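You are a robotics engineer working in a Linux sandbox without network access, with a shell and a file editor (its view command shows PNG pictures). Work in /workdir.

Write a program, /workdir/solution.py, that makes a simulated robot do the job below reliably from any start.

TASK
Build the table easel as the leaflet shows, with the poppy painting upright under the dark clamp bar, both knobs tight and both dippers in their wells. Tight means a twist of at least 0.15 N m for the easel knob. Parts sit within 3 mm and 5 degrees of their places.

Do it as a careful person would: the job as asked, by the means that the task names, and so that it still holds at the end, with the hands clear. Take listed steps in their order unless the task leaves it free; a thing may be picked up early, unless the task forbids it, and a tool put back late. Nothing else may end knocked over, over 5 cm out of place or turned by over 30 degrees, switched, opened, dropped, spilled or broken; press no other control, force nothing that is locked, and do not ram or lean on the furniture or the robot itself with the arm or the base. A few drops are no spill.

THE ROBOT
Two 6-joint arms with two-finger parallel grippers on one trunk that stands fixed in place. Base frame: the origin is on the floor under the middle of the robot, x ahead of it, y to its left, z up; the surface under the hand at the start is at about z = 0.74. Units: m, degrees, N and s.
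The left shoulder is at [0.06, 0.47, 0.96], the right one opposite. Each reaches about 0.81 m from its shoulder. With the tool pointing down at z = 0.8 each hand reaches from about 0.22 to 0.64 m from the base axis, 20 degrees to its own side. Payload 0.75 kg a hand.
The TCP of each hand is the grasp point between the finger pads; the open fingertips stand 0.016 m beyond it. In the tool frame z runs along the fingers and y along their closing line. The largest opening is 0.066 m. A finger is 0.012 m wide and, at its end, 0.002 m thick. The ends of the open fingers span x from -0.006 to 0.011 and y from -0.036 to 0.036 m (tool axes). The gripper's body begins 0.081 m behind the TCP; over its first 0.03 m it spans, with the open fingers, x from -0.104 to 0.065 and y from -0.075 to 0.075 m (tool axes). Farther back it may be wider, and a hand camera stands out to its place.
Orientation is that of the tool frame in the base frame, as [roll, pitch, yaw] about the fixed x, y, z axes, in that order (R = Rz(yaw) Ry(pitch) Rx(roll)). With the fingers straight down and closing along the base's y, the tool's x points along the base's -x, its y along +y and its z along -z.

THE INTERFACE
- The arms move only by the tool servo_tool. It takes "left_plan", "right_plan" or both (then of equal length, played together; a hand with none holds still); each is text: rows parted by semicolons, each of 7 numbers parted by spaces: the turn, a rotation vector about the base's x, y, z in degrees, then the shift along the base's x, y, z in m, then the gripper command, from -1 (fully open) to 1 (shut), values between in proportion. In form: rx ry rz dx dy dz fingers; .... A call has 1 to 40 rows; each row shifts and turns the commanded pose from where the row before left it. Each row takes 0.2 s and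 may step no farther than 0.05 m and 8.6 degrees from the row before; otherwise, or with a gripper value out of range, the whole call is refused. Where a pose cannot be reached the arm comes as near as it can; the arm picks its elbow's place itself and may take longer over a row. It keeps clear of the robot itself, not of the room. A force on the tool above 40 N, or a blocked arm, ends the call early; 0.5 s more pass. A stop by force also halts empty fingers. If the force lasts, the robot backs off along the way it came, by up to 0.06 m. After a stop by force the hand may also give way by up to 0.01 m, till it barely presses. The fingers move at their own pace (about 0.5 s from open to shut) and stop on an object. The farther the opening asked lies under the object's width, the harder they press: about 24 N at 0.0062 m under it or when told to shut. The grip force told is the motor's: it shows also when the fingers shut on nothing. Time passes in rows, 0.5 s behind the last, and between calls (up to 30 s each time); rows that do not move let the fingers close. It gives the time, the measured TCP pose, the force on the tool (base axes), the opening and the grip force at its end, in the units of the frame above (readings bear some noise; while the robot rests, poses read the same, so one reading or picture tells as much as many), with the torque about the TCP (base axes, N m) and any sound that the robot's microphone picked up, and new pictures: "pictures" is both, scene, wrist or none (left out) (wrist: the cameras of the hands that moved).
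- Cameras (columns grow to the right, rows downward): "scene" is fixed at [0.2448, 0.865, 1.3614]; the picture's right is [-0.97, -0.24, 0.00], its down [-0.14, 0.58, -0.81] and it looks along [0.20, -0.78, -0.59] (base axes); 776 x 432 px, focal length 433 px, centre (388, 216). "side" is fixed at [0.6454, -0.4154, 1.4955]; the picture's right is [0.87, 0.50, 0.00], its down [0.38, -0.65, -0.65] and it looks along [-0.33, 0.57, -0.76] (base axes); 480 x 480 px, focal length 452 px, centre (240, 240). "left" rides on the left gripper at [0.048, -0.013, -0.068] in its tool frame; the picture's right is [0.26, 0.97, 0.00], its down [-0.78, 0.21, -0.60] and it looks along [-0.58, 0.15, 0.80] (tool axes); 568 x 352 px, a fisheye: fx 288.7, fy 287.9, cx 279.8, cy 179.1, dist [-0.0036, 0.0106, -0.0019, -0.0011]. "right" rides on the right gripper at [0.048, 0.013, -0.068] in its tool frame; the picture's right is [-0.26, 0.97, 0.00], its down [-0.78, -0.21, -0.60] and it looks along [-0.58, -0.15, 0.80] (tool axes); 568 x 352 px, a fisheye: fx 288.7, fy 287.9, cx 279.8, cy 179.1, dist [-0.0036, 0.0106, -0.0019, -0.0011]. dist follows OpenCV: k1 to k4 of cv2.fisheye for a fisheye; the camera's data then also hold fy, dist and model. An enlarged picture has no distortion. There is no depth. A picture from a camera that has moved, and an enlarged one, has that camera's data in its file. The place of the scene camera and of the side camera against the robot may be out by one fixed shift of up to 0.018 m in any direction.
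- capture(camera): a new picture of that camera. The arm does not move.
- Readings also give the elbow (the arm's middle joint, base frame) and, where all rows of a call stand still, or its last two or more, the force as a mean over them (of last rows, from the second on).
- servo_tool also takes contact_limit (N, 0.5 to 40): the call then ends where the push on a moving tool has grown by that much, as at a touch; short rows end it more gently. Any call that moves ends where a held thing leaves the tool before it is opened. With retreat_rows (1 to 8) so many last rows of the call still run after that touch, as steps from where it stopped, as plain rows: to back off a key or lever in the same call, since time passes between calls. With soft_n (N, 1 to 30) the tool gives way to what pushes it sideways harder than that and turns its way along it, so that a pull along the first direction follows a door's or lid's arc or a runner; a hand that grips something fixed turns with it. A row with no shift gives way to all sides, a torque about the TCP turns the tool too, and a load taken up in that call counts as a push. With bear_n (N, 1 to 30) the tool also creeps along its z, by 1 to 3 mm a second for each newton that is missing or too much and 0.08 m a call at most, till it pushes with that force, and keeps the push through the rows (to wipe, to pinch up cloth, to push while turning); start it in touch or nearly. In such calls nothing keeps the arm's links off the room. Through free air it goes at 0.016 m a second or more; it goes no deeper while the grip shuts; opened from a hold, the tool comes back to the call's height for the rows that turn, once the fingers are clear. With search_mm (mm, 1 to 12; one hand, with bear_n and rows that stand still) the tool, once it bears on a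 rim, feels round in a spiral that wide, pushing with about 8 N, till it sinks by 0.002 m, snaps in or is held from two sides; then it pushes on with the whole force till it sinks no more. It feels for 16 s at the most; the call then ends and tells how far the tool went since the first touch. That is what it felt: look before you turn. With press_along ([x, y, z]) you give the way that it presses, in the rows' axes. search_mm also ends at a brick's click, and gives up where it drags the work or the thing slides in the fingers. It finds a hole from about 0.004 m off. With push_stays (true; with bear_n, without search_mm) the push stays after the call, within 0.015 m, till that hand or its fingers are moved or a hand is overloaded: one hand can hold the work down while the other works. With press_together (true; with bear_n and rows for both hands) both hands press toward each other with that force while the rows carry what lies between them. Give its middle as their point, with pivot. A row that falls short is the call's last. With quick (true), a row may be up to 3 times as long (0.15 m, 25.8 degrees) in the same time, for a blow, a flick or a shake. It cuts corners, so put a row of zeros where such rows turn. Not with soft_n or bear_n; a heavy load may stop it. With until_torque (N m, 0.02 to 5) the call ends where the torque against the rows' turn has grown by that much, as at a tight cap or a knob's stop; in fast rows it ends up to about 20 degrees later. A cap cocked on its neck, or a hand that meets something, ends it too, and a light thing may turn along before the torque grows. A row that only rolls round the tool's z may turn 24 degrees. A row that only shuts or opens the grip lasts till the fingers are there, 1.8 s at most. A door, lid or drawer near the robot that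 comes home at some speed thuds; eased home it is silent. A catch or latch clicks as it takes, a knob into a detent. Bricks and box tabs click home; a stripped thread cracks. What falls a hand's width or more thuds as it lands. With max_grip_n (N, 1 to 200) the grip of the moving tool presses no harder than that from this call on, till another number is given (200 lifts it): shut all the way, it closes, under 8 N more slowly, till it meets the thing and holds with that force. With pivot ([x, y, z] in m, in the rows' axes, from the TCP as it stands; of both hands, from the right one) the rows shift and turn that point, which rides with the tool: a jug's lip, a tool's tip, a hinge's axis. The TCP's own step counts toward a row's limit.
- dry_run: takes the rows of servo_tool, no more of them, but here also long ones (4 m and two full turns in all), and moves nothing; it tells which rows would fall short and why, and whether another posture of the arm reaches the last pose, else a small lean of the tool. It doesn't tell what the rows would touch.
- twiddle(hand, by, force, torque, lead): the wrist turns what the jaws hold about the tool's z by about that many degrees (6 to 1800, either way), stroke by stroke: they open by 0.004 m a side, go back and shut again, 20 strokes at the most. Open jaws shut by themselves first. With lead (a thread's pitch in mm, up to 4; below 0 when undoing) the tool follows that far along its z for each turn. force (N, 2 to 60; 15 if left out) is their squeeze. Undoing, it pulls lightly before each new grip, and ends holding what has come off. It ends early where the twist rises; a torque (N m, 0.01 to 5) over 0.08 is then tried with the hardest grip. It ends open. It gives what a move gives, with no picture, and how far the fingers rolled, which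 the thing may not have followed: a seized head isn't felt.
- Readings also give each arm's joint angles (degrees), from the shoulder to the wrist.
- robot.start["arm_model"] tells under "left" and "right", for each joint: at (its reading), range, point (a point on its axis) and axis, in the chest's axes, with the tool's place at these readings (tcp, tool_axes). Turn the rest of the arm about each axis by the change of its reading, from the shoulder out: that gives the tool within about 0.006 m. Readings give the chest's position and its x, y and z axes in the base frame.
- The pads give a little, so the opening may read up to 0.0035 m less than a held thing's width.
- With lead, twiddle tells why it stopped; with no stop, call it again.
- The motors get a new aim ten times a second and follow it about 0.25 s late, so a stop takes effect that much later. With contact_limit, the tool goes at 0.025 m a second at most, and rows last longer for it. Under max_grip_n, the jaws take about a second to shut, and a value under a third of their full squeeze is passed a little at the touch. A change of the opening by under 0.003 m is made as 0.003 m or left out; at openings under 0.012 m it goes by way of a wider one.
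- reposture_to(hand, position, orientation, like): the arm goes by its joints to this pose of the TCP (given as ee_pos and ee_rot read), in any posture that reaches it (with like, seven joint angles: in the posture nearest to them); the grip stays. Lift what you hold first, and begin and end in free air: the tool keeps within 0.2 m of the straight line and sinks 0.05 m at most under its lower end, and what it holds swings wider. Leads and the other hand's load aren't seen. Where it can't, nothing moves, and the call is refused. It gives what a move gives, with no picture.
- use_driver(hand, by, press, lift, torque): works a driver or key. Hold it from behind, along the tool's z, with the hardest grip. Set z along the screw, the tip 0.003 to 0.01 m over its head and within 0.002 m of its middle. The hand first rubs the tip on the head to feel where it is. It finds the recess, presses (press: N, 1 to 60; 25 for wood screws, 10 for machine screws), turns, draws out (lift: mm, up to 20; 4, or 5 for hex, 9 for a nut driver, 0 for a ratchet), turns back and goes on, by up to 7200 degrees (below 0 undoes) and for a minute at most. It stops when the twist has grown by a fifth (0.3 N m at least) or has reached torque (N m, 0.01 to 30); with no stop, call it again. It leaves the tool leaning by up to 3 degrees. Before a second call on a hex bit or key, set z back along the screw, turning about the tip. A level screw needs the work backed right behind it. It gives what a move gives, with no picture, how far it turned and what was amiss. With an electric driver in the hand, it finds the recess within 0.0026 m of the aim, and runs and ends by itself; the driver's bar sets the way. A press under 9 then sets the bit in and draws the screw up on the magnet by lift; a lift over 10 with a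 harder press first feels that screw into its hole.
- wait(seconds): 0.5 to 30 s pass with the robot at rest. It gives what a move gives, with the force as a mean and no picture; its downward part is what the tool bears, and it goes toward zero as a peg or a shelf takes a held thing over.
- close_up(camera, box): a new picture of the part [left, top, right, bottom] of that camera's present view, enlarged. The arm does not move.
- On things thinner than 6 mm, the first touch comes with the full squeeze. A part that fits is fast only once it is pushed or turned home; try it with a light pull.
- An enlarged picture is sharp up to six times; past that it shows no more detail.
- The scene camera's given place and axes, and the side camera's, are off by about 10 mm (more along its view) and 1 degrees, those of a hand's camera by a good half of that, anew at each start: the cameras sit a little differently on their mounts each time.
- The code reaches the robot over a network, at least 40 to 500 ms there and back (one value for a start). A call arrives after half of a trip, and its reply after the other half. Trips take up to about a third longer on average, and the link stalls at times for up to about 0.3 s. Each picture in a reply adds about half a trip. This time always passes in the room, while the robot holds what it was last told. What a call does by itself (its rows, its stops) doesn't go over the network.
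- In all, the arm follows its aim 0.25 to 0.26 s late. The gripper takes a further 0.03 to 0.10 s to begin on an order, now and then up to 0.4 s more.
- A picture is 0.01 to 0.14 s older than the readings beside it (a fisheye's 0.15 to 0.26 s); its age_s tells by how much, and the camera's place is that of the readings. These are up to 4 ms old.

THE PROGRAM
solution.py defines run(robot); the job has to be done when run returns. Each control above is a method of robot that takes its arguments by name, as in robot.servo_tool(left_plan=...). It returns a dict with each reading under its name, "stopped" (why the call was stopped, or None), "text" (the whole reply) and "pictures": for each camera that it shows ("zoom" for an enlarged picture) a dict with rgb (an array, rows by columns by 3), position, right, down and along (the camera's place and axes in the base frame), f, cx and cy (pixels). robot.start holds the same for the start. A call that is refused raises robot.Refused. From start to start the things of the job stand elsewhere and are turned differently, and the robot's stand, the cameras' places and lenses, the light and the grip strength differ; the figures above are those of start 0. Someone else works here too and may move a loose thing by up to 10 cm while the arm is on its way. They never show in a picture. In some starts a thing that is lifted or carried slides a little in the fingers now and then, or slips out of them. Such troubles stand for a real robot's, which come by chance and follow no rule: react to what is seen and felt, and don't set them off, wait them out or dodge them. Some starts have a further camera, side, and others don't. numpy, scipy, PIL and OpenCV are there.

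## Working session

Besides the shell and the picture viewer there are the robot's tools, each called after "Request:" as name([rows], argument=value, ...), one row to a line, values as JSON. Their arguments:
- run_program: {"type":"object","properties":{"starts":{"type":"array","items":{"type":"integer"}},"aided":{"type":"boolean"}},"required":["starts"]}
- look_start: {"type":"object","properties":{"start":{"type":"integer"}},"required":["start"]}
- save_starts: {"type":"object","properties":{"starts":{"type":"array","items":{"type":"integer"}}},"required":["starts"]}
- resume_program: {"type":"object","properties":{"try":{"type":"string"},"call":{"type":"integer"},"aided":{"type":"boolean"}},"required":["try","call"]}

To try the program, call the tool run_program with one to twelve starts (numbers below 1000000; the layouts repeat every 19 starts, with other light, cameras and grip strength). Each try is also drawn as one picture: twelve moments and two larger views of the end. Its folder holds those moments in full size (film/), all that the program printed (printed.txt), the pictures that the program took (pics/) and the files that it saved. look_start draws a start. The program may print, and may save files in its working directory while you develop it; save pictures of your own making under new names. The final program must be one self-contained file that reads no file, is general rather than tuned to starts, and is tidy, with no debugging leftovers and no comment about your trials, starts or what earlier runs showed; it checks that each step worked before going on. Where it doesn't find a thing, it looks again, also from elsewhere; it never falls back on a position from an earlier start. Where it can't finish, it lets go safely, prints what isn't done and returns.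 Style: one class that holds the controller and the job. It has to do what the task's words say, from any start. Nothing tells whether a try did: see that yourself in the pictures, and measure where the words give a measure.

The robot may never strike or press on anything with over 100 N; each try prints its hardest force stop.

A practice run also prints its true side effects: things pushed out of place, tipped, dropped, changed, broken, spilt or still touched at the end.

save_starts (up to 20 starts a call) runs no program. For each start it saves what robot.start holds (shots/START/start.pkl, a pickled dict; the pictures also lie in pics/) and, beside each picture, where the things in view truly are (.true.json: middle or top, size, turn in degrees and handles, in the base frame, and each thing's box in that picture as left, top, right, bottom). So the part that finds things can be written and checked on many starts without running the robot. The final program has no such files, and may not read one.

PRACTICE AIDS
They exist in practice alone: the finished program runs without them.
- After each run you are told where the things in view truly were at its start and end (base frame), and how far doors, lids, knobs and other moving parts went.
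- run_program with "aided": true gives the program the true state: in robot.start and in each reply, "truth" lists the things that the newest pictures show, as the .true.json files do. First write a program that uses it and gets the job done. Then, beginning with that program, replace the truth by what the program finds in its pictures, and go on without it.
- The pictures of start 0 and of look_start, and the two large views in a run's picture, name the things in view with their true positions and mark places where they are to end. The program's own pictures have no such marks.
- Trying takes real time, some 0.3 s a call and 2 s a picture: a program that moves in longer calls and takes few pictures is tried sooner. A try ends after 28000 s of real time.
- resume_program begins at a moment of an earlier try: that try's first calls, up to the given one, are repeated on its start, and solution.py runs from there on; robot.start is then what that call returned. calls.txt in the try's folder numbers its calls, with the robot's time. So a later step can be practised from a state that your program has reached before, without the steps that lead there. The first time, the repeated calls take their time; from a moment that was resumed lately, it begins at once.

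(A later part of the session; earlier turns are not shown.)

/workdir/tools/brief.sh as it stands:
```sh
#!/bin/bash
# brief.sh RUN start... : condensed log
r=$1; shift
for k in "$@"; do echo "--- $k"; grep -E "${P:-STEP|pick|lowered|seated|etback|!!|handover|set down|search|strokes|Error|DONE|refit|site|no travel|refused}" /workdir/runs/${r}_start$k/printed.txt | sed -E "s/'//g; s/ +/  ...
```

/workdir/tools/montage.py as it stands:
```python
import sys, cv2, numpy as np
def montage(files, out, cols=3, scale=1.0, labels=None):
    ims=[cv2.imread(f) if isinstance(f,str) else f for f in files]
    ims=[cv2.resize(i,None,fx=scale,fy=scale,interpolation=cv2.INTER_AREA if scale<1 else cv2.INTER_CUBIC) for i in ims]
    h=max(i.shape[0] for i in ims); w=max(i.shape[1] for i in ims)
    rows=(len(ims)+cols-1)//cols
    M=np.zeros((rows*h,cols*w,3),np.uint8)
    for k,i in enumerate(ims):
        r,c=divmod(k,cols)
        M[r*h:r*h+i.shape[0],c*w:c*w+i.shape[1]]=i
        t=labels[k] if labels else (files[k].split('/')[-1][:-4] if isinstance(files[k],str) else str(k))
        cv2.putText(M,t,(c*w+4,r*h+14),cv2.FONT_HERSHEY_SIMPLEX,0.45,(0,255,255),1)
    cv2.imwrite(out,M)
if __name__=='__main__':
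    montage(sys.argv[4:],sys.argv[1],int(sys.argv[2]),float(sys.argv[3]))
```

```bash
cd /workdir; cat src/90_job.py; cat dev/aid.py
```

```text
    # ------------------------------------------------------------ the steps

    def tidy(self, name):
        """Stands a small part that lies askew, or where the easel is to be built, upright on a board."""
        part = PARTS[self.frames[name].kind]
        room = self.room_for('left', self.runs(part.poses), part.widths + GAP, FLOOR)
        puts = dict.fromkeys(HANDS, self.merit(1, room) - part.costs)
        require(name not in self.lost, f'the {name} was not found')
        for _ in range(3):
            if self.frames[name].parent == 'table':
                T = inverse(self.bench()) @ self.place(name)
                stray = T[2, 2] < .97 or T[2, 3] < BOARD_TOP / 2 and abs(T[0, 3]) < 150
                plan = stray and self.plan_detour(self.ways_to_take([name], puts)[1], self.plan_relay, 0, puts)
                if not plan:
                    return
                self.pick_up(plan)
            hand = self.frames[name].parent
            relay = self.plan_relay(hand, name, self.relative(hand, name), self.arms[hand].width, puts)
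            require(relay, f'there is no place to stand the {name}')
            self.set_down(hand, relay.place)

    def sites(self):
        """Poses for the base between the boards, as near to the robot as the table allows."""
        front = np.concatenate([self.solids(board) for board in BOARDS])[..., 0].min()
        ahead, aside, yaw = grid([-25, 15, 60], np.arange(-45, 46, 15), np.arange(0, 360, 15))
        sites = shift(0, self.bench()[1, 3] + aside, self.place('table')[2, 3]) @ turn(Z, yaw)
        sites = shift(front + ahead - carried(sites, MODELS['base'].solids)[..., 0].min((1, 2))) @ sites
        return sites[self.vacant(sites)]

    def vacant(self, sites):
        return clearance(carried(sites @ shift(z=12), MODELS['base'].solids), self.scenery(['base'])) > 9

    def order(self):
        """The seats in the leaflet's order. Of a pair, the one farther from the hand that is likely to come is first."""
        for kind, seats in SEATS.items():
            away = (self.place('base') @ seats)[:, :3, 3] - SHOULDER['right' if kind == 'dipper' else 'left'][:3, 3]
            yield from ((kind, seats[index]) for index in np.argsort(-np.linalg.norm(away, axis=1)))

    def rehearse(self, site, to_beat):
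        """Plans the whole build with the base at a site, on a copy of the belief, and gives its merit."""
        real, total = (self.frames, self.covariance), 0.
        self.frames, self.covariance = {name: Record(**vars(frame)) for name, frame in real[0].items()}, real[1].copy()
        self.add('base', 'table', inverse(self.place('table')) @ site, NUDGED)
        for kind, seat in self.order():
            names = self.named(kind, ['table'])
            plan = self.plan_fetch(names, site @ seat)
            name, total = (plan.name, total + plan.merit - 3) if plan else (names[0], total - 20)
            self.seat_part(name, seat)
            if kind == 'knob':
                strokes = self.plan_strokes(name, site @ seat)
                total += min(strokes.merit + .5, 0) if strokes else -20
            if total < to_beat:
                break
        self.frames, self.covariance = real
        return total

    def plan_carrying(self, site):
        """How the base is best taken up to be stood at a site, or None."""
        part, fixed = PARTS['base'], self.scenery(['base'])
        merits = np.array([self.rate_taking(hand, 'base')[0, 0] - part.costs
                           + self.rate(hand, self.runs(site @ part.poses, LIFT * Z), part.widths + GAP, fixed) for hand in HANDS])
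        k, g = np.unravel_index(np.argmax(merits), merits.shape)
        if merits[k, g] > -np.inf and self.vacant(site[None])[0]:
            return Record(name='base', hand=HANDS[k], skew=0, grip=part.poses[g], width=part.widths[g], merit=merits[k, g])

    def choose_site(self):
        """Where the arms can work on the easel best. More sites are tried while none allows every step."""
        sites, tried = self.sites(), []
        best, chosen = self.rehearse(self.place('base'), -60) + 1, self.place('base')
        for site in sites[np.argsort(-self.rate_sites(sites))]:
            if len(tried) < (14 if best > -18 else 40) and all(np.linalg.norm(step_between(site, other)) > 20 for other in tried):
                carrying = self.plan_carrying(site)
                if carrying:
                    tried.append(site)
                    merit = self.rehearse(site, best) + (carrying.merit - 3) / 3
                    best, chosen = (merit, site) if merit > best else (best, chosen)
        return chosen

    def place_base(self):
        """Stands the base at the best site."""
        def arrived():
            return np.all(np.abs(untwist(inverse(self.site) @ self.place('base'))) < [4, 4, 5, 15, 15, 8])

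        require(not self.lost, f'not found: {", ".join(self.lost)}')
        if not self.named('base', HANDS):
            if self.site is None or not arrived() and not self.plan_carrying(self.site):
                self.site = self.choose_site()
            if arrived():
                return
            self.pick_up(self.plan_carrying(self.site))
        self.set_down(self.frames['base'].parent, self.site)
        require(arrived(), 'the base does not stand at its site')

    def fit(self, kind, seat):
        """Puts a part into one of its seats, going on from wherever an earlier attempt has left it."""
        name = next((name for name in self.named(kind, ['base', 'mast']) if np.linalg.norm(self.error_at(name, seat)[3:5]) < 30), None)
        if name is None:
            hand, name = self.bring(kind, seat)
            self.insert(hand, name, seat)
        if kind == 'knob':
            self.tighten(name, seat)
        if not self.check_seated(name, seat):
            if kind != 'knob':
                self.refit(name, seat)
            require(False, f'the {name} did not sit right')

    def clear(self, hand):
        """Lays down whatever the hand still holds, and parks it."""
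        arm = self.arms[hand]
        if arm.load:
            tilt = pose(self.place(arm.load)[:3, :3], np.zeros(3))
            places, eases = self.plan_standing(hand, arm.load, self.relative(hand, arm.load), arm.width, tilt[None])
            require(len(places), f'there is no free place for the {arm.load}')
            self.set_down(hand, places[np.argmax(eases)])
        require(self.park(hand), f'the {hand} arm found no clear way back')

    def persist(self, step, *arguments, attempts=8):
        """Tries a step till it works, and looks the table over after each setback."""
        for attempt in range(attempts):
            try:
                if attempt and step not in (self.survey, self.clear):
                    self.review()
                step(*arguments)
                return True
            except (RuntimeError, self.robot.Refused) as setback:
                print('Setback:', setback)
        return False

    def steps(self):
        yield 'finding the parts', self.survey, ()
        for name in SOUGHT[-4:]:
            yield f'clearing the {name} away', self.tidy, (name,)
        yield 'standing the base', self.place_base, ()
        for kind, seat in list(self.order()):
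            yield f'fitting the {kind}', self.fit, (kind, seat)

    def build(self):
        undone = next((what for what, step, arguments in self.steps() if not self.persist(step, *arguments)), None)
        for hand in HANDS:
            self.persist(self.clear, hand, attempts=3)
        print(f'Not done: {undone}, and the steps after it.' if undone else 'The easel is built.')


def run(robot):
    EaselBuilder(robot).build()
import pickle,sys,time,os,glob
os.environ.setdefault('OMP_NUM_THREADS','1'); os.environ.setdefault('OPENBLAS_NUM_THREADS','1')
from easel import *
np.set_printoptions(suppress=True,precision=2,linewidth=200)
cv2.setNumThreads(1)
def load(f): return pickle.load(open(f,'rb'))
def truth_poses(truth):
    out={};n={}
    for t in truth:
        m=t['name']
        if 'centre' not in t or 'size' not in t: continue
        c=np.array(t['centre'])*1000; fl=lambda z,*o: shift(c[0],c[1],z)@turn(Z,t.get('yaw',0))@shift(*o)
        if 'base' in m: k,T='base',fl(740)
        elif 'board' in m: k,T=('right board' if t['size'][2]>.03 else 'left board'),fl(740)
        elif 'post' in m: k,T='post',fl(c[2])@turn(X,-90)@shift(z=-130)
        elif 'head' in m: k,T='head rail',fl(c[2]-7)
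        elif 'ledge' in m: k,T='ledge',fl(c[2]-11,0,7,0)
        elif 'clamp' in m: k,T='clamp bar',fl(c[2])@turn(X,-t['tilt'])@shift(0,4,-6.3)
        elif 'knob' in m: k,T='knob',fl(c[2]-9)
        elif 'dipper' in m: k,T='dipper',fl(c[2]-20)
        elif 'poppy' in m: k,T='painting',fl(c[2]-75)
        else: continue
        n[k]=n.get(k,0)+1
        out[k+(' %d'%n[k] if k in('post','knob','dipper') else '')]=(k,T)
    return out
def seed_truth(b,truth,noise=0):
    for name,(k,T) in truth_poses(truth).items():
        d=spread([0,0,2],[5,5,0]) if 'board' in k or k=='base' else spread([2,1,1],[4,.3,4],(0,0,130)) [[1,0,2,3,4,5]][:,[1,0,2,3,4,5]]*0+spread([.2,1.5,.3],[4,.3,4],(0,0,130)) if k=='post' else spread([6 if k=='clamp bar' else .5,.3,2],[4,4,.4+2*(k=='clamp bar')])
        if noise: T=T@twist(b.random.multivariate_normal(np.zeros(6),d)*noise)
        b.add(name,'table',inverse(b.place('table'))@T,d,k)
def draw(b,v,names,scale=1.):
    im=cv2.resize(cv2.cvtColor(v.picture['rgb'],cv2.COLOR_RGB2BGR),None,fx=scale,fy=scale,interpolation=cv2.INTER_CUBIC)
    for n in names:
        l=b.outline_in(v,n)
        if not len(l.uv): continue
        off,st=edges_across(v.tones,l,4); hit=(st*np.exp(-.5*(off/np.maximum(.25*l.scale,.8)[:,None])**2)).max(1)>.2
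        for u,h in zip(l.uv,hit): cv2.circle(im,tuple(int(x) for x in (u*scale-.5)*16),20,(0,220,0) if h else (0,0,255),-1,cv2.LINE_AA,4)
    return im
sys.path.insert(0,'/workdir/tools')
from montage import montage
COL=[(255,0,0),(0,160,0),(0,0,255),(200,0,200),(0,160,200),(0,0,0)]
def plot(series,xl,yl,w=250,h=220,title='',gx=1,gy=.5,lines=False):
    im=np.full((h,w,3),255,np.uint8); f=lambda x,y:(int((x-xl[0])/(xl[1]-xl[0])*w),int(h-(y-yl[0])/(yl[1]-yl[0])*h))
    for x in np.arange(np.ceil(xl[0]/gx),xl[1]/gx)*gx: cv2.line(im,f(x,yl[0]),f(x,yl[1]),(220,)*3 if x else (150,)*3)
    for y in np.arange(np.ceil(yl[0]/gy),yl[1]/gy)*gy: cv2.line(im,f(xl[0],y),f(xl[1],y),(220,)*3 if y else (150,)*3)
    for k,(xs,ys) in enumerate(series):
        p=[f(x,y) for x,y in zip(xs,ys)]
        for a in p: cv2.circle(im,a,2,COL[k%6],-1)
        if lines and p: cv2.polylines(im,[np.array(p)],False,COL[k%6])
    cv2.putText(im,title,(3,12),0,.4,(0,0,0)); cv2.rectangle(im,(0,0),(w-1,h-1),(0,0,0)); return im
class Counter:
    def __init__(s,robot,n=0): s.r=robot; s.n=n; s.start=robot.start; s.Refused=robot.Refused
    def __getattr__(s,k):
        f=getattr(s.r,k)
        def g(**kw):
            r=f(**kw); s.n+=1
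            odd=[l for l in r['text'].split('\n') if (':' not in l[:22] and 'joints allow' not in l and 'hardest press' not in l or 'as far as' in l or 'sound' in l or 'hear' in l) and k in('servo_tool','wait')]
            if r.get('stopped') or 'as far as' in r['text'] or 'leant' in r['text'] or any(w in r['text'] for w in('thud','crack','click','sound')): print('  !! call',s.n,k,r.get('stopped'),[l for l in odd if l!=r.get('stopped')])
            return r
        return g
class Debug(EaselBuilder):
    keep=True
    def __init__(s,robot,ckpt=None):
        if ckpt:
            s.__dict__.update(load(ckpt)); s.robot=Counter(robot,s.calls); s.note(robot.start)
        else: super().__init__(Counter(robot))
        s.cur=None
    def checkpoint(s,tag):
        s.flush(); s.calls=s.robot.n; d={k:v for k,v in s.__dict__.items() if k not in('robot','reply','cur','record')}
        pickle.dump(d,open(f'ck_{tag}.pk','wb')); print(f'== {tag} call {s.calls} t={s.reply["time_s"]:.0f} cpu={time.process_time():.0f}')
    def flush(s):
        if s.cur and s.keep:
            v,im,tags=s.cur
            for i,t in enumerate(tags): cv2.putText(im,t,(3,26+12*i),0,.4,(0,0,255))
            cv2.imwrite('v%04d_%s.jpg'%(v.n,v.camera),im)
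        s.cur=None
    def view(s,camera,picture):
        s.flush(); v=super().view(camera,picture); v.n=s.robot.n; s.cur=(v,cv2.cvtColor(picture['rgb'],cv2.COLOR_RGB2BGR),[]); return v
    def align(s,v,name,*a,**k):
        r=super().align(v,name,*a,**k)
        if s.cur and s.cur[0] is v and r is not None and s.keep:
            s.cur[2].append('%s %.2f'%(name,r)); l=s.outline_in(v,name)
            for u in l.uv: cv2.circle(s.cur[1],tuple(int(x) for x in (u-.5)*16),16,(0,220,0) if r>=.6 else (0,0,255),-1,cv2.LINE_AA,4)
        return r
    def truth(s,*words):
        r=s.robot.capture(camera='scene')
        for t in r.get('truth',[]):
            if any(w in t['name'] for w in words): print('   truth',{k:v for k,v in t.items() if k!='size'})
def sd(C): return np.sqrt(np.diag(C))
def offline(ck):
    b=Debug.__new__(Debug); b.__dict__.update(load(ck)); b.cur=None; b.keep=False; return b
```

```bash
cd /workdir; N=140 P='STEP|pick|lowered|seated|etback|!!|handover|set down|search|strokes|stroke|Error|DONE|refit|site|no travel|refused|found' tools/brief.sh 027 7 | tail -n 90
```

```text
[38] found ledge 0.80 [ 413. -260. 776.] up [0. 0. 1.] yaw -90 6
[38] found clamp bar 0.77 [ 491. -260. 772.] up [0. 0. 1.] yaw -90 6
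[38] found post 1 0.65 [447. 339. 773.] up [0. 1. 0.] yaw -1 6
[38] found post 2 0.55 [447. 289. 773.] up [0. 1. 0.] yaw -1 6
[38] found head rail 0.80 [455. 229. 772.] up [0. 0. 1.] yaw -0 6
[38] found dipper 1 0.73 [ 323. -343. 769.] up [0. 0. 1.] yaw -29 6
[38] found dipper 2 0.70 [ 339. -156. 769.] up [0. 0. 1.] yaw 9 6
[38] found knob 1 0.83 [565. 161. 758.] up [0. 0. 1.] yaw -84 6
[38] found knob 2 0.72 askew [334. 118. 755.] up [-0.02 -0.37 0.93] yaw -160 6
[55] searched; lost set()
[55] STEP 1 clearing the dipper 1 away
[55] STEP 2 clearing the dipper 2 away
[55] STEP 3 clearing the knob 1 away
[55] STEP 4 clearing the knob 2 away
[55] pick knob 2 left skew 0 merit 2.02 [-2. -3. 20.] [ 0. -0. -1.]
[72] set down [327. 227. 749.] 115
[81] STEP 5 standing the base
[81] site [394. -2.] 75 [-33.4, -7.0, -7.2, -20.4, -7.6, -20.2, -7.6, -6.7, -20.2, -8.8, -10.3, -20.2, -7.5, -20.3, -20.2] cpu 77
[81] pick base left skew 0 merit 2.42 [ 75. -18. 20.] [-0. -0.34 -0.94]
[96] set down [394. -2. 740.] 75
[107] STEP 6 fitting the post
[107] pick post 1 left skew 0 merit 2.90 [ -0. 6. 128.] [ 0. -1. -0.]
[151] lowered [-0.1 0.4 0. -1.6 -2.4 54.5] [7.3, -5.7, -4.2]
Setback: the post 1 caught on its way down
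[165] search []
[165] searched; lost set()
[201] lowered [ 0. 0.5 0. -0.7 -0.8 -0.1] [-7.3, 8.2, 7.3]
[208] seated True [-0. 0. 0. 0. 0.1 0.7]
[208] STEP 7 fitting the post
[208] pick post 2 left skew 0 merit 2.88 [ -0. 5. 130.] [ 0. -0.94 -0.34]
[255] lowered [ 0.3 0.8 0.2 -2.3 -1. 0.5] [-8.7, 5.0, 9.1]
[262] seated True [-0.1 -0. 0. 0. -0. 0.9]
[262] STEP 8 fitting the ledge
[262] pick ledge right skew 0 merit 1.01 [ 2. -7. 16.] [ 0.17 0. -0.98]
[275] handover right [97. -7. 15.] [-0.87 -0. -0.5 ]
[329] lowered [ 0.2 0.8 0.2 -1.1 -1.3 1.4] [-12.5, 8.1, 12.1]
[336] seated True [ 0.4 0. -0. -0.2 0.1 0. ]
[336] STEP 9 fitting the painting
[336] pick painting right skew -18 merit 2.06 [ 31. -0. 147.] [ 0.34 0. -0.94]
 !! call 350 servo_tool stopped in row 10 (right hand): the held thing left the tool; the commanded pose is now the measured one []
Setback: the painting slipped out of the fingers
[365] search [right board, painting, dipper 1, dipper 2]
[365] found right board 0.58 [ 458. -260. 760.] up [0. 0. 1.] yaw -89 6
[365] found painting 0.80 [ 593. -257. 824.] up [-0. 0. 1.] yaw -89 6
[365] found dipper 1 0.74 [ 330. -343. 768.] up [0. 0. 1.] yaw -2 6
[365] found dipper 2 0.69 [ 342. -157. 768.] up [0. 0. 1.] yaw 9 6
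[381] searched; lost set()
[381] pick painting right skew -18 merit 1.75 [ 31. -0. 147.] [ 0.34 0. -0.94]
[402] handover right [105. -0. 112.] [-1. 0. -0.]
[454] lowered [-0.2 0.6 0.4 -0.8 -3.9 1.1] [-3.2, 1.9, 9.0]
[461] seated True [-0.9 -0.2 -0.1 0.9 -0.5 -0.2]
[461] STEP 10 fitting the clamp bar
[461] pick clamp bar right skew 0 merit 2.80 [-21. -4. 20.] [ 0.34 0. -0.94]
[517] lowered [-0.1 -0.7 -0.4 1.7 -1.2 0.4] [-0.2, 2.7, 9.8]
[524] seated True [-1. 0.2 -0.2 0.2 -0.1 -0.7]
[524] STEP 11 fitting the head rail
[524] pick head rail left skew 0 merit 2.90 [-4. -0. 18.] [ 0.64 0. -0.77]
[561] lowered [-0.5 0.6 0.1 -0.6 -1. 0.3] [1.1, -0.6, 9.1]
[568] seated True [-0.6 -0.3 0.2 -0.4 0.5 -0.1]
[568] STEP 12 fitting the knob
[568] pick knob 1 left skew 0 merit 1.38 [-1. -0. 20.] [ 0.62 0.17 -0.77]
[609] lowered [-0.2 0.4 0. -1. -1.1 3.6] [-1.3, 0.6, 4.8]
 !! call 612 servo_tool None [heard: thud, thud]
[614] strokes right 210 lean 0 -0.32 120
Setback: the knob 1 is not where it was seen
[638] search [right board, dipper 1, dipper 2, knob 1]
[638] found right board 0.70 [ 480. -263. 760.] up [0. 0. 1.] yaw -84 6
[638] found dipper 1 0.72 [ 361. -358. 768.] up [0. 0. 1.] yaw 144 6
[638] found dipper 2 0.71 [ 355. -172. 768.] up [0. 0. 1.] yaw -71 6
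[638] found knob 1 0.51 [189. 155. 754.] up [0. 1. 0.] yaw 178 6
[680] searched; lost set()
[680] pick knob 2 left skew 0 merit 1.25 [ 1. -0. 20.] [-0.56 0.32 -0.77]
[711] lowered [-0.4 0.3 0.4 1.2 -1.1 6.2] [-2.7, 3.7, 5.9]
[716] strokes right 210 lean 0 -0.31 105
[731] stroke 315 [-0.06] 0.07 [37.4, 26.6]
[738] stroke 525 [-0.06] 0.04 [37.4, 26.9]
[810] stroke 2186.0 [0.01, -0.0, 0.01, 0.03, 0.03, -0.0, -0.01, -0.03, -0.04, -0.0, 0.04, 0.02, 0.01, -0.01, -0.02, 0.02, 0.01, -0.02, 0.03, 0.06, 0.0
[817] seated True [ 0.1 -0.2 -0. -0.1 -0.1 -0.4]
[817] STEP 13 fitting the knob
Setback: no grip can bring the knob to its place
[832] search []
[832] searched; lost set()
Setback: no grip can bring the knob to its place
[846] search []
[846] searched; lost set()
Setback: no grip can bring the knob to its place
[860] search [knob 1]
[920] searched; lost {knob 1}
Setback: the knob was not found
NOT DONE fitting the knob
```

```bash
cd /workdir; cat src/30_vision.py
```

```text
# ---------------------------------------------------------------- pictures

def camera_pose(picture):
    return pose(np.c_[picture['right'], picture['down'], picture['along']], np.multiply(picture['position'], 1000))


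def pixels(picture, points):
    """Where points given in the camera's frame show in the picture."""
    if picture.get('model') == 'fisheye':
        radius = np.hypot(points[..., :1], points[..., 1:2]) + 1e-9
        angle = np.arctan2(radius, points[..., 2:])
        bent = angle * np.polyval([*picture['dist'][::-1], 1], angle ** 2)
        return points[..., :2] * bent / radius * [picture['f'], picture['fy']] + [picture['cx'], picture['cy']]
    return points[..., :2] / np.maximum(points[..., 2:], 1e-3) * picture['f'] + [picture['cx'], picture['cy']]


def in_frame(picture, points, border=4):
    uv = pixels(picture, points)
    return (points[..., 2] > 10) & np.all((uv > border) & (uv < np.subtract(picture['rgb'].shape[1::-1], border)), -1)


def colours(picture):
    """Log brightness, red over blue and red over green."""
    logs = np.log(picture['rgb'].astype(np.float32) + 20)
    return np.dstack([logs.mean(2), logs[..., 0] - logs[..., 2], logs[..., 0] - logs[..., 1]])


def table_tint(picture):
    """The colour cast of the pale surfaces, which is mostly that of the table."""
    tones = colours(picture)[::3, ::3].reshape(-1, 3)
    tones = tones[picture['rgb'][::3, ::3].max(2).ravel() < 250]
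    pale = tones[tones[:, 0] > np.percentile(tones[:, 0], 90) - .25]
    return np.float32([0, *np.median(pale[:, 1:], 0)])


def ramp(value, zero, one):
    return np.clip((value - zero) / (one - zero), 0, 1)


def likeness(tones):
    """How much the tones look like each material."""
    light, warmth = tones[..., 0], tones[..., 1]
    return np.stack([np.ones_like(light), ramp(warmth, .06, .22), ramp(warmth, 0, -.08),
                     ramp(light, 5, 4.5) * ramp(warmth, .25, .12)])


def outline(body, picture, eye, blockers):
    """The model's edge points that the picture shows. The eye's pose and the blockers are in the model's frame."""
    points, along, m, n, bevel, material = np.split(body.samples, [3, 6, 9, 12, 13], 1)
    ray = unit(eye[:3, 3] - points)
    least, most = np.sort([(m * ray).sum(1), (n * ray).sum(1)], 0)
    outward = unit(np.cross(along, ray))
    outward *= np.where((outward * (m + n)).sum(1, keepdims=True) < 0, -1, 1)
    rim = (least <= 0)[:, None]
    rows = np.c_[points + bevel * (np.where(rim, outward, unit(m + n)) - m - n), points + .4 * unit(m + n),
                 along, outward, rim, material]
    rows = rows[(most > .02) & (rim[:, 0] | (least > .12)) & (np.abs((along * ray).sum(1)) < .97)]
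    for radius, z0, z1, material in body.tubes:
        distance = np.hypot(*eye[:2, 3])
        if distance > max(2 * radius, .2 * abs(eye[2, 3])):
            sides = turn(Z, heading(eye[:3, 3]) + np.array([1, -1]) * np.arccos(radius / distance) / DEG)[:, :3, 0]
            rows = np.r_[rows, [np.r_[radius * side + z * Z, (radius + .4) * side + z * Z, Z, side, 1, material]
                                for side, z in product(sides, np.linspace(z0 + 1, z1 - 1, 6))]]
    rows = rows[in_frame(picture, apply(inverse(eye), rows[:, :3]))]
    if len(rows):
        rows = rows[~hidden(rows[:, 3:6], eye[:3, 3], blockers)]
    seen = apply(inverse(eye), rows[:, :3])
    uv = pixels(picture, seen)
    slope = np.stack([(pixels(picture, seen + .01 * axis) - uv) / .01 for axis in eye[:3, :3]], 2)
    tangent = unit(np.einsum('nij,nj->ni', slope, rows[:, 6:9]))
    normal = tangent[:, ::-1] * [1, -1]
    normal *= np.where(np.einsum('ni,nij,nj->n', normal, slope, rows[:, 9:12]) < 0, -1, 1)[:, None]
    gradient = np.einsum('ni,nij->nj', normal, slope)
    return Record(uv=uv, tangent=tangent, normal=normal, scale=np.linalg.norm(gradient, axis=1), rim=rows[:, 12] > 0,
                  material=rows[:, 13].astype(int), slopes=np.c_[np.cross(rows[:, :3], gradient) * DEG, gradient])


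def edges_across(tones, line, reach):
    """The offsets (pixels) and strengths of the five best edges across each point of an outline."""
    steps = np.arange(-reach - 4, reach + 5)
    uv = (line.uv[:, None] + steps[:, None] * line.normal[:, None] - .5).astype(np.float32)
    tangent = line.tangent[:, None].astype(np.float32)
    strips = np.mean([cv2.remap(tones, uv + k * tangent, None, cv2.INTER_LINEAR, borderMode=cv2.BORDER_REPLICATE)
                      for k in (-2.5, -1.2, 0, 1.2, 2.5)], 0)
    change = np.sqrt(gaussian_filter1d(strips, .9, axis=1, order=1, mode='nearest') ** 2 @ [1, 2, 2])
    like = likeness(strips)[line.material, np.arange(len(uv))]
    inside, outside = np.maximum(like[:, :-6], like[:, 1:-5]), np.maximum(like[:, 6:], like[:, 5:-1])
    fitting = np.where(line.rim[:, None], inside, np.minimum(inside, outside))
    before, peak, after = change[:, 2:-4], change[:, 3:-3], change[:, 4:-2]
    strength = np.where((peak > before) & (peak >= after), peak ** 2 / (peak ** 2 + .03 ** 2) * (.1 + .9 * fitting), 0)
    offset = steps[3:-3] + np.clip(.5 * (before - after) / np.minimum(before - 2 * peak + after, -1e-9), -1, 1)
    best = np.argsort(-strength * np.exp(-.5 * (steps[3:-3] / steps[-1]) ** 2), axis=1)[:, :5]
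    return np.take_along_axis(offset, best, 1), np.take_along_axis(strength, best, 1)


def pull_onto_edges(slopes, scale, offset, strength, guess, tries, widths):
    """Moves each try (in standard deviations, from the guess) onto the edges and gives the best."""
    noise = ((.4 * scale) ** 2 + .6) * max(1, len(scale) / 40)
    for width in widths:
        miss = offset - ((tries - guess) @ slopes.T)[..., None]
        weight = strength * np.exp(-.5 * (miss / np.maximum(width * scale, .8)[:, None]) ** 2)
        total = weight.sum(2) + .15
        stiffness = (slopes.T * (weight.sum(2) / total / noise)[:, None]) @ slopes + np.eye(6)
        pull = ((weight * miss).sum(2) / total / noise) @ slopes - tries
        tries = tries + np.linalg.solve(stiffness, pull[..., None])[..., 0]
    best = np.argmax(np.log(total).sum(1) - (tries ** 2).sum(1))
    return tries[best], np.linalg.inv(stiffness[best]), weight[best].max(1) > .2


# ---------------------------------------------------------------- recognising things

PALE, TEAL = [-.1, .32, .14], [-.48, -.2, -.12]
FIELD, CELL, COARSE = np.array([[200, -620], [800, 620]]), 3, 4
BOARDS = {'left board': 1, 'right board': -1}


def look(tone, vary=.25, rests=([0, 0, 0],), marks=(), marks_vary=(.4, .1, .06)):
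    """Tone is that of the top faces, against the table. Rests are the turns in which the thing lies still.
    A mark is a point, its normal and its tone; marks tell apart poses that have the same outline."""
    return Record(tone=tone, vary=[vary, .13, .07], rests=turned(rests), marks_vary=marks_vary,
                  marks=np.reshape([np.concatenate(mark) for mark in marks], (-1, 9)))


GRASS, SKY, CANVAS, BRASS, PLASTIC, STEEL = np.array(
    [[-.7, .29, -.07], [-.33, -.22, -.13], [-.35, .15, .05], [-.9, .75, .22], [-1.1, -.08, -.02], [-.4, -.03, 0]])
LOOKS = {
    'base': look(PALE),
    'left board': look(TEAL),
    'right board': look(TEAL),
    'painting': look([.1, .03, .01], rests=[[0, 0, 0], [0, 180, 0]], marks=[mark for x in (-80, -60, 60, 80) for mark in (
        ([x, -2, 12], -Y, GRASS), ([x, -2, 138], -Y, SKY), ([x, 2, 90], Y, CANVAS))]),
    'ledge': look(PALE),
    'clamp bar': look([-.73, .35, .22], rests=[[0, 0, 0], [-12.3, 0, 0]]),
    'post': look(PALE, rests=[[90, 0, 0]], marks=[([0, 1, z], Y, BRASS) for z in (246, 250, 254)], marks_vary=(.5, .35, .15)),
    'head rail': look(PALE),
    'dipper': look([-.8, -.1, -.05], .6),
    'knob': look(PLASTIC, .35, rests=[[0, 0, 0], [90, 0, 0]], marks=[
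        mark for side in (X, Y, -X, -Y) for mark in ((6 * side + 18 * Z, Z, PLASTIC), (6 * side, -Z, STEEL))]),
}


def edge_distances(tones):
    """For each of eight directions, the distance (quarter pixels) to the nearest edge that faces that way."""
    smooth = cv2.GaussianBlur(tones * np.float32([1, 1.4, 1.4]), (0, 0), .8)
    slopes = np.array([cv2.Sobel(smooth, cv2.CV_32F, *order) for order in ((1, 0), (0, 1))]) / 8
    dx, dy = np.take_along_axis(slopes, np.argmax((slopes ** 2).sum(0), 2)[None, :, :, None], 3)[..., 0]
    edges = cv2.Canny(np.int16(1000 * dx), np.int16(1000 * dy), 22, 40, L2gradient=True) > 0
    facing = np.arctan2(dy, dx) / DEG
    apart = [cv2.distanceTransform(np.uint8(~edges | (np.abs(wrap(2 * facing - 45 * k)) > 42)), cv2.DIST_L2, 3) for k in range(8)]
    return np.uint8(np.minimum(4 * np.array(apart), 255))


def covered(picture, eye, solids):
    """Which coarse pixels of the picture the solids cover."""
    rows, columns = np.mgrid[:picture['rgb'].shape[0]:COARSE, :picture['rgb'].shape[1]:COARSE] + COARSE / 2
    plane = np.c_[columns.ravel() - picture['cx'], rows.ravel() - picture['cy']] / picture['f']
    radius = np.linalg.norm(plane, axis=1, keepdims=True)
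    angle = radius if picture.get('model') == 'fisheye' else np.arctan(radius)
    far = apply(eye, 4000 * np.c_[unit(plane) * np.sin(angle), np.cos(angle)])
    mask = np.zeros(len(far), bool)
    for solid in solids:
        offsets = solid - eye[:3, 3]
        axis = unit(offsets.mean(0))
        near = np.flatnonzero((far - eye[:3, 3]) @ axis > 4000 * (unit(offsets) @ axis).min() - 1)
        if len(near):
            mask[near] |= hidden(far[near], eye[:3, 3], solid[None])
    return cv2.dilate(np.uint8(mask.reshape(rows.shape)), np.ones((2, 2))) > 0


def agreement(view, kind, poses, tolerance, count):
    """For each pose, over about count points: the summed fit and the summed weight of the colours, and with a
    tolerance also of the edges and the marks. A point that something else covers counts little, and as a poor fit."""
    samples, looks, picture = MODELS[kind].samples, LOOKS[kind], view.picture
    samples = samples[np.linspace(0, len(samples) - 1, min(count, len(samples))).astype(int)]
    points, along, m, n, _, material = np.split(samples, [3, 6, 9, 12, 13], 1)
    T = np.float32(inverse(view.eye) @ poses)
    eyes, size = inverse(T)[:, None, :3, 3], np.array(picture['rgb'].shape[1::-1])

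    def total(uv, facing, fit):
        column, row = np.moveaxis(np.clip(uv, 0, size - 1).astype(int), -1, 0)
        weight = facing & (uv[..., 0] > 2) & (uv[..., 1] > 2) & (column < size[0] - 2) & (row < size[1] - 2)
        taken = view.taken[row // COARSE, column // COARSE]
        return [(weight * np.where(taken, .04, fit(row, column))).sum(1), (weight * np.where(taken, .2, 1)).sum(1)]

    def tone_fit(spots, normals, tones, vary):
        return total(pixels(picture, apply(T, spots)), (unit(eyes - spots) * normals).sum(-1) > .2,
                     lambda *at: np.exp(-.5 * (((view.tones[at] - tones - view.level * X) / vary) ** 2).sum(-1)))

    upper = ((m - n) @ looks.rests[0, 2, :3] >= 0)[:, None]
    face, side = np.where(upper, m, n), np.where(upper, n, m)
    shade = np.clip(1 - poses[:, 2, :3] @ face.T, 0, 1)[..., None]
    tones = np.where((material == WOOD) & (kind in BOARDS), PALE, looks.tone) - .55 * shade * X
    sums = tone_fit(points - 3.5 * side, face, tones, looks.vary * (1 + .6 * shade))
    if tolerance:
        uv, rays = pixels(picture, apply(T, points)), eyes - points
        direction = np.round(heading(pixels(picture, apply(T, points + along)) - uv) / 22.5 + 4).astype(int) % 8
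        slack = 4 * np.maximum(tolerance * picture['f'] / np.linalg.norm(rays, axis=-1), 1.3)
        sums += total(uv, np.maximum((rays * m).sum(-1), (rays * n).sum(-1)) > 0,
                      lambda *at: np.exp(-.5 * (view.distances[(direction, *at)] / slack) ** 2))
        sums += tone_fit(*np.split(looks.marks, 3, 1), looks.marks_vary)
    return np.array(sums)


def merged(sums):
    """One score, from 0 to 1, for the sums of agreement."""
    colour, *rest = sums[::2] / (sums[1::2] + np.array([2, 4, .5])[:len(sums) // 2, None])
    return np.sqrt(colour) * rest[0] * np.where(sums[5] > 0, .7 + .4 * rest[1], 1) if rest else colour
```

```bash
cd /workdir; awk '/STEP 12/,/strokes right/' runs/027_start7/printed.txt | head -60 | cut -c1-200; ls runs/027_start7/ | grep -E 'v0(59|60|61|62)'; sed -n '605,616p' runs/027_start7/calls.txt | cut -c1-250
```

```text
[568] STEP 12 fitting the knob
[568] pick knob 1 left skew 0 merit 1.38 [-1. -0. 20.] [ 0.62  0.17 -0.77]
[579]   closed [ 0.27  0.33 -0.24  1.26 -0.59  0.13] 26.2
[582]   load True [0.1 4.4 1.3 0.  1.2 4.9] blur 1.5 26.2
[585]   load True [ 0.4  4.3  0.9 -2.   1.1  8.4] blur 1.4 26.2
[587]   load True [ 0.8  3.8  0.6 -1.7  1.1  8.1] blur 1.5 26.2
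[590]   inspect True [4.13 2.91 5.92 2.08 1.64 1.13]
[593]   inspect True [0.99 1.35 7.14 0.81 0.75 1.1 ]
[597]   load True [ 1.5  3.6 -0.1 -1.2  1.1  7.2] blur 2.2 26.2
[605]       slid 5 [ 0.1  0.2  0.1  0.2 -0.9  1. ] [-0.5, -2.4, 2.6]
[607]   load True [ 1.6  3.3 -0.2 -1.2  1.1  6.9] blur 2.2 26.2
[608]       slid 3 [-0.1  0.1  0.1  0.1 -0.5  0.5] [-0.2, 4.4, 4.1]
[609]       slid 0 [-0.2  0.4  0.  -1.  -1.1  3.6] [-1.3, 0.6, 4.8]
[609]   lowered [-0.2  0.4  0.  -1.  -1.1  3.6] [-1.3, 0.6, 4.8]
  !! call 612 servo_tool None ['heard: thud, thud']
[614]   strokes right 210 lean 0 -0.32 120
v0590_right.jpg
v0593_right.jpg
v0597_left.jpg
v0607_left.jpg
v0618_right.jpg
v0620_scene.jpg
v0622_side.jpg
v0628_scene.jpg
605 1141.2 s servo_tool
606 1142.4 s wait
607 1142.6 s capture
608 1143.8 s servo_tool
609 1144.9 s servo_tool
610 1149.4 s servo_tool
611 1151.5 s servo_tool
612 1156.0 s servo_tool
613 1158.8 s servo_tool
614 1165.1 s servo_tool
615 1166.5 s servo_tool
616 1172.2 s servo_tool
```

```bash
cd /workdir; d=runs/027_start7; python3 tools/montage.py view/a.png 2 1.0 $d/v0590_right.jpg $d/v0593_right.jpg $d/v0597_left.jpg $d/v0607_left.jpg $d/v0582_left.jpg $d/v0585_left.jpg; ls $d/film | head -20
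```

```text
00_0s.png
01_36s.png
02_101s.png
03_230s.png
04_329s.png
05_465s.png
06_638s.png
07_891s.png
08_1172s.png
09_1443s.png
10_1696s.png
11_1910s.png
```

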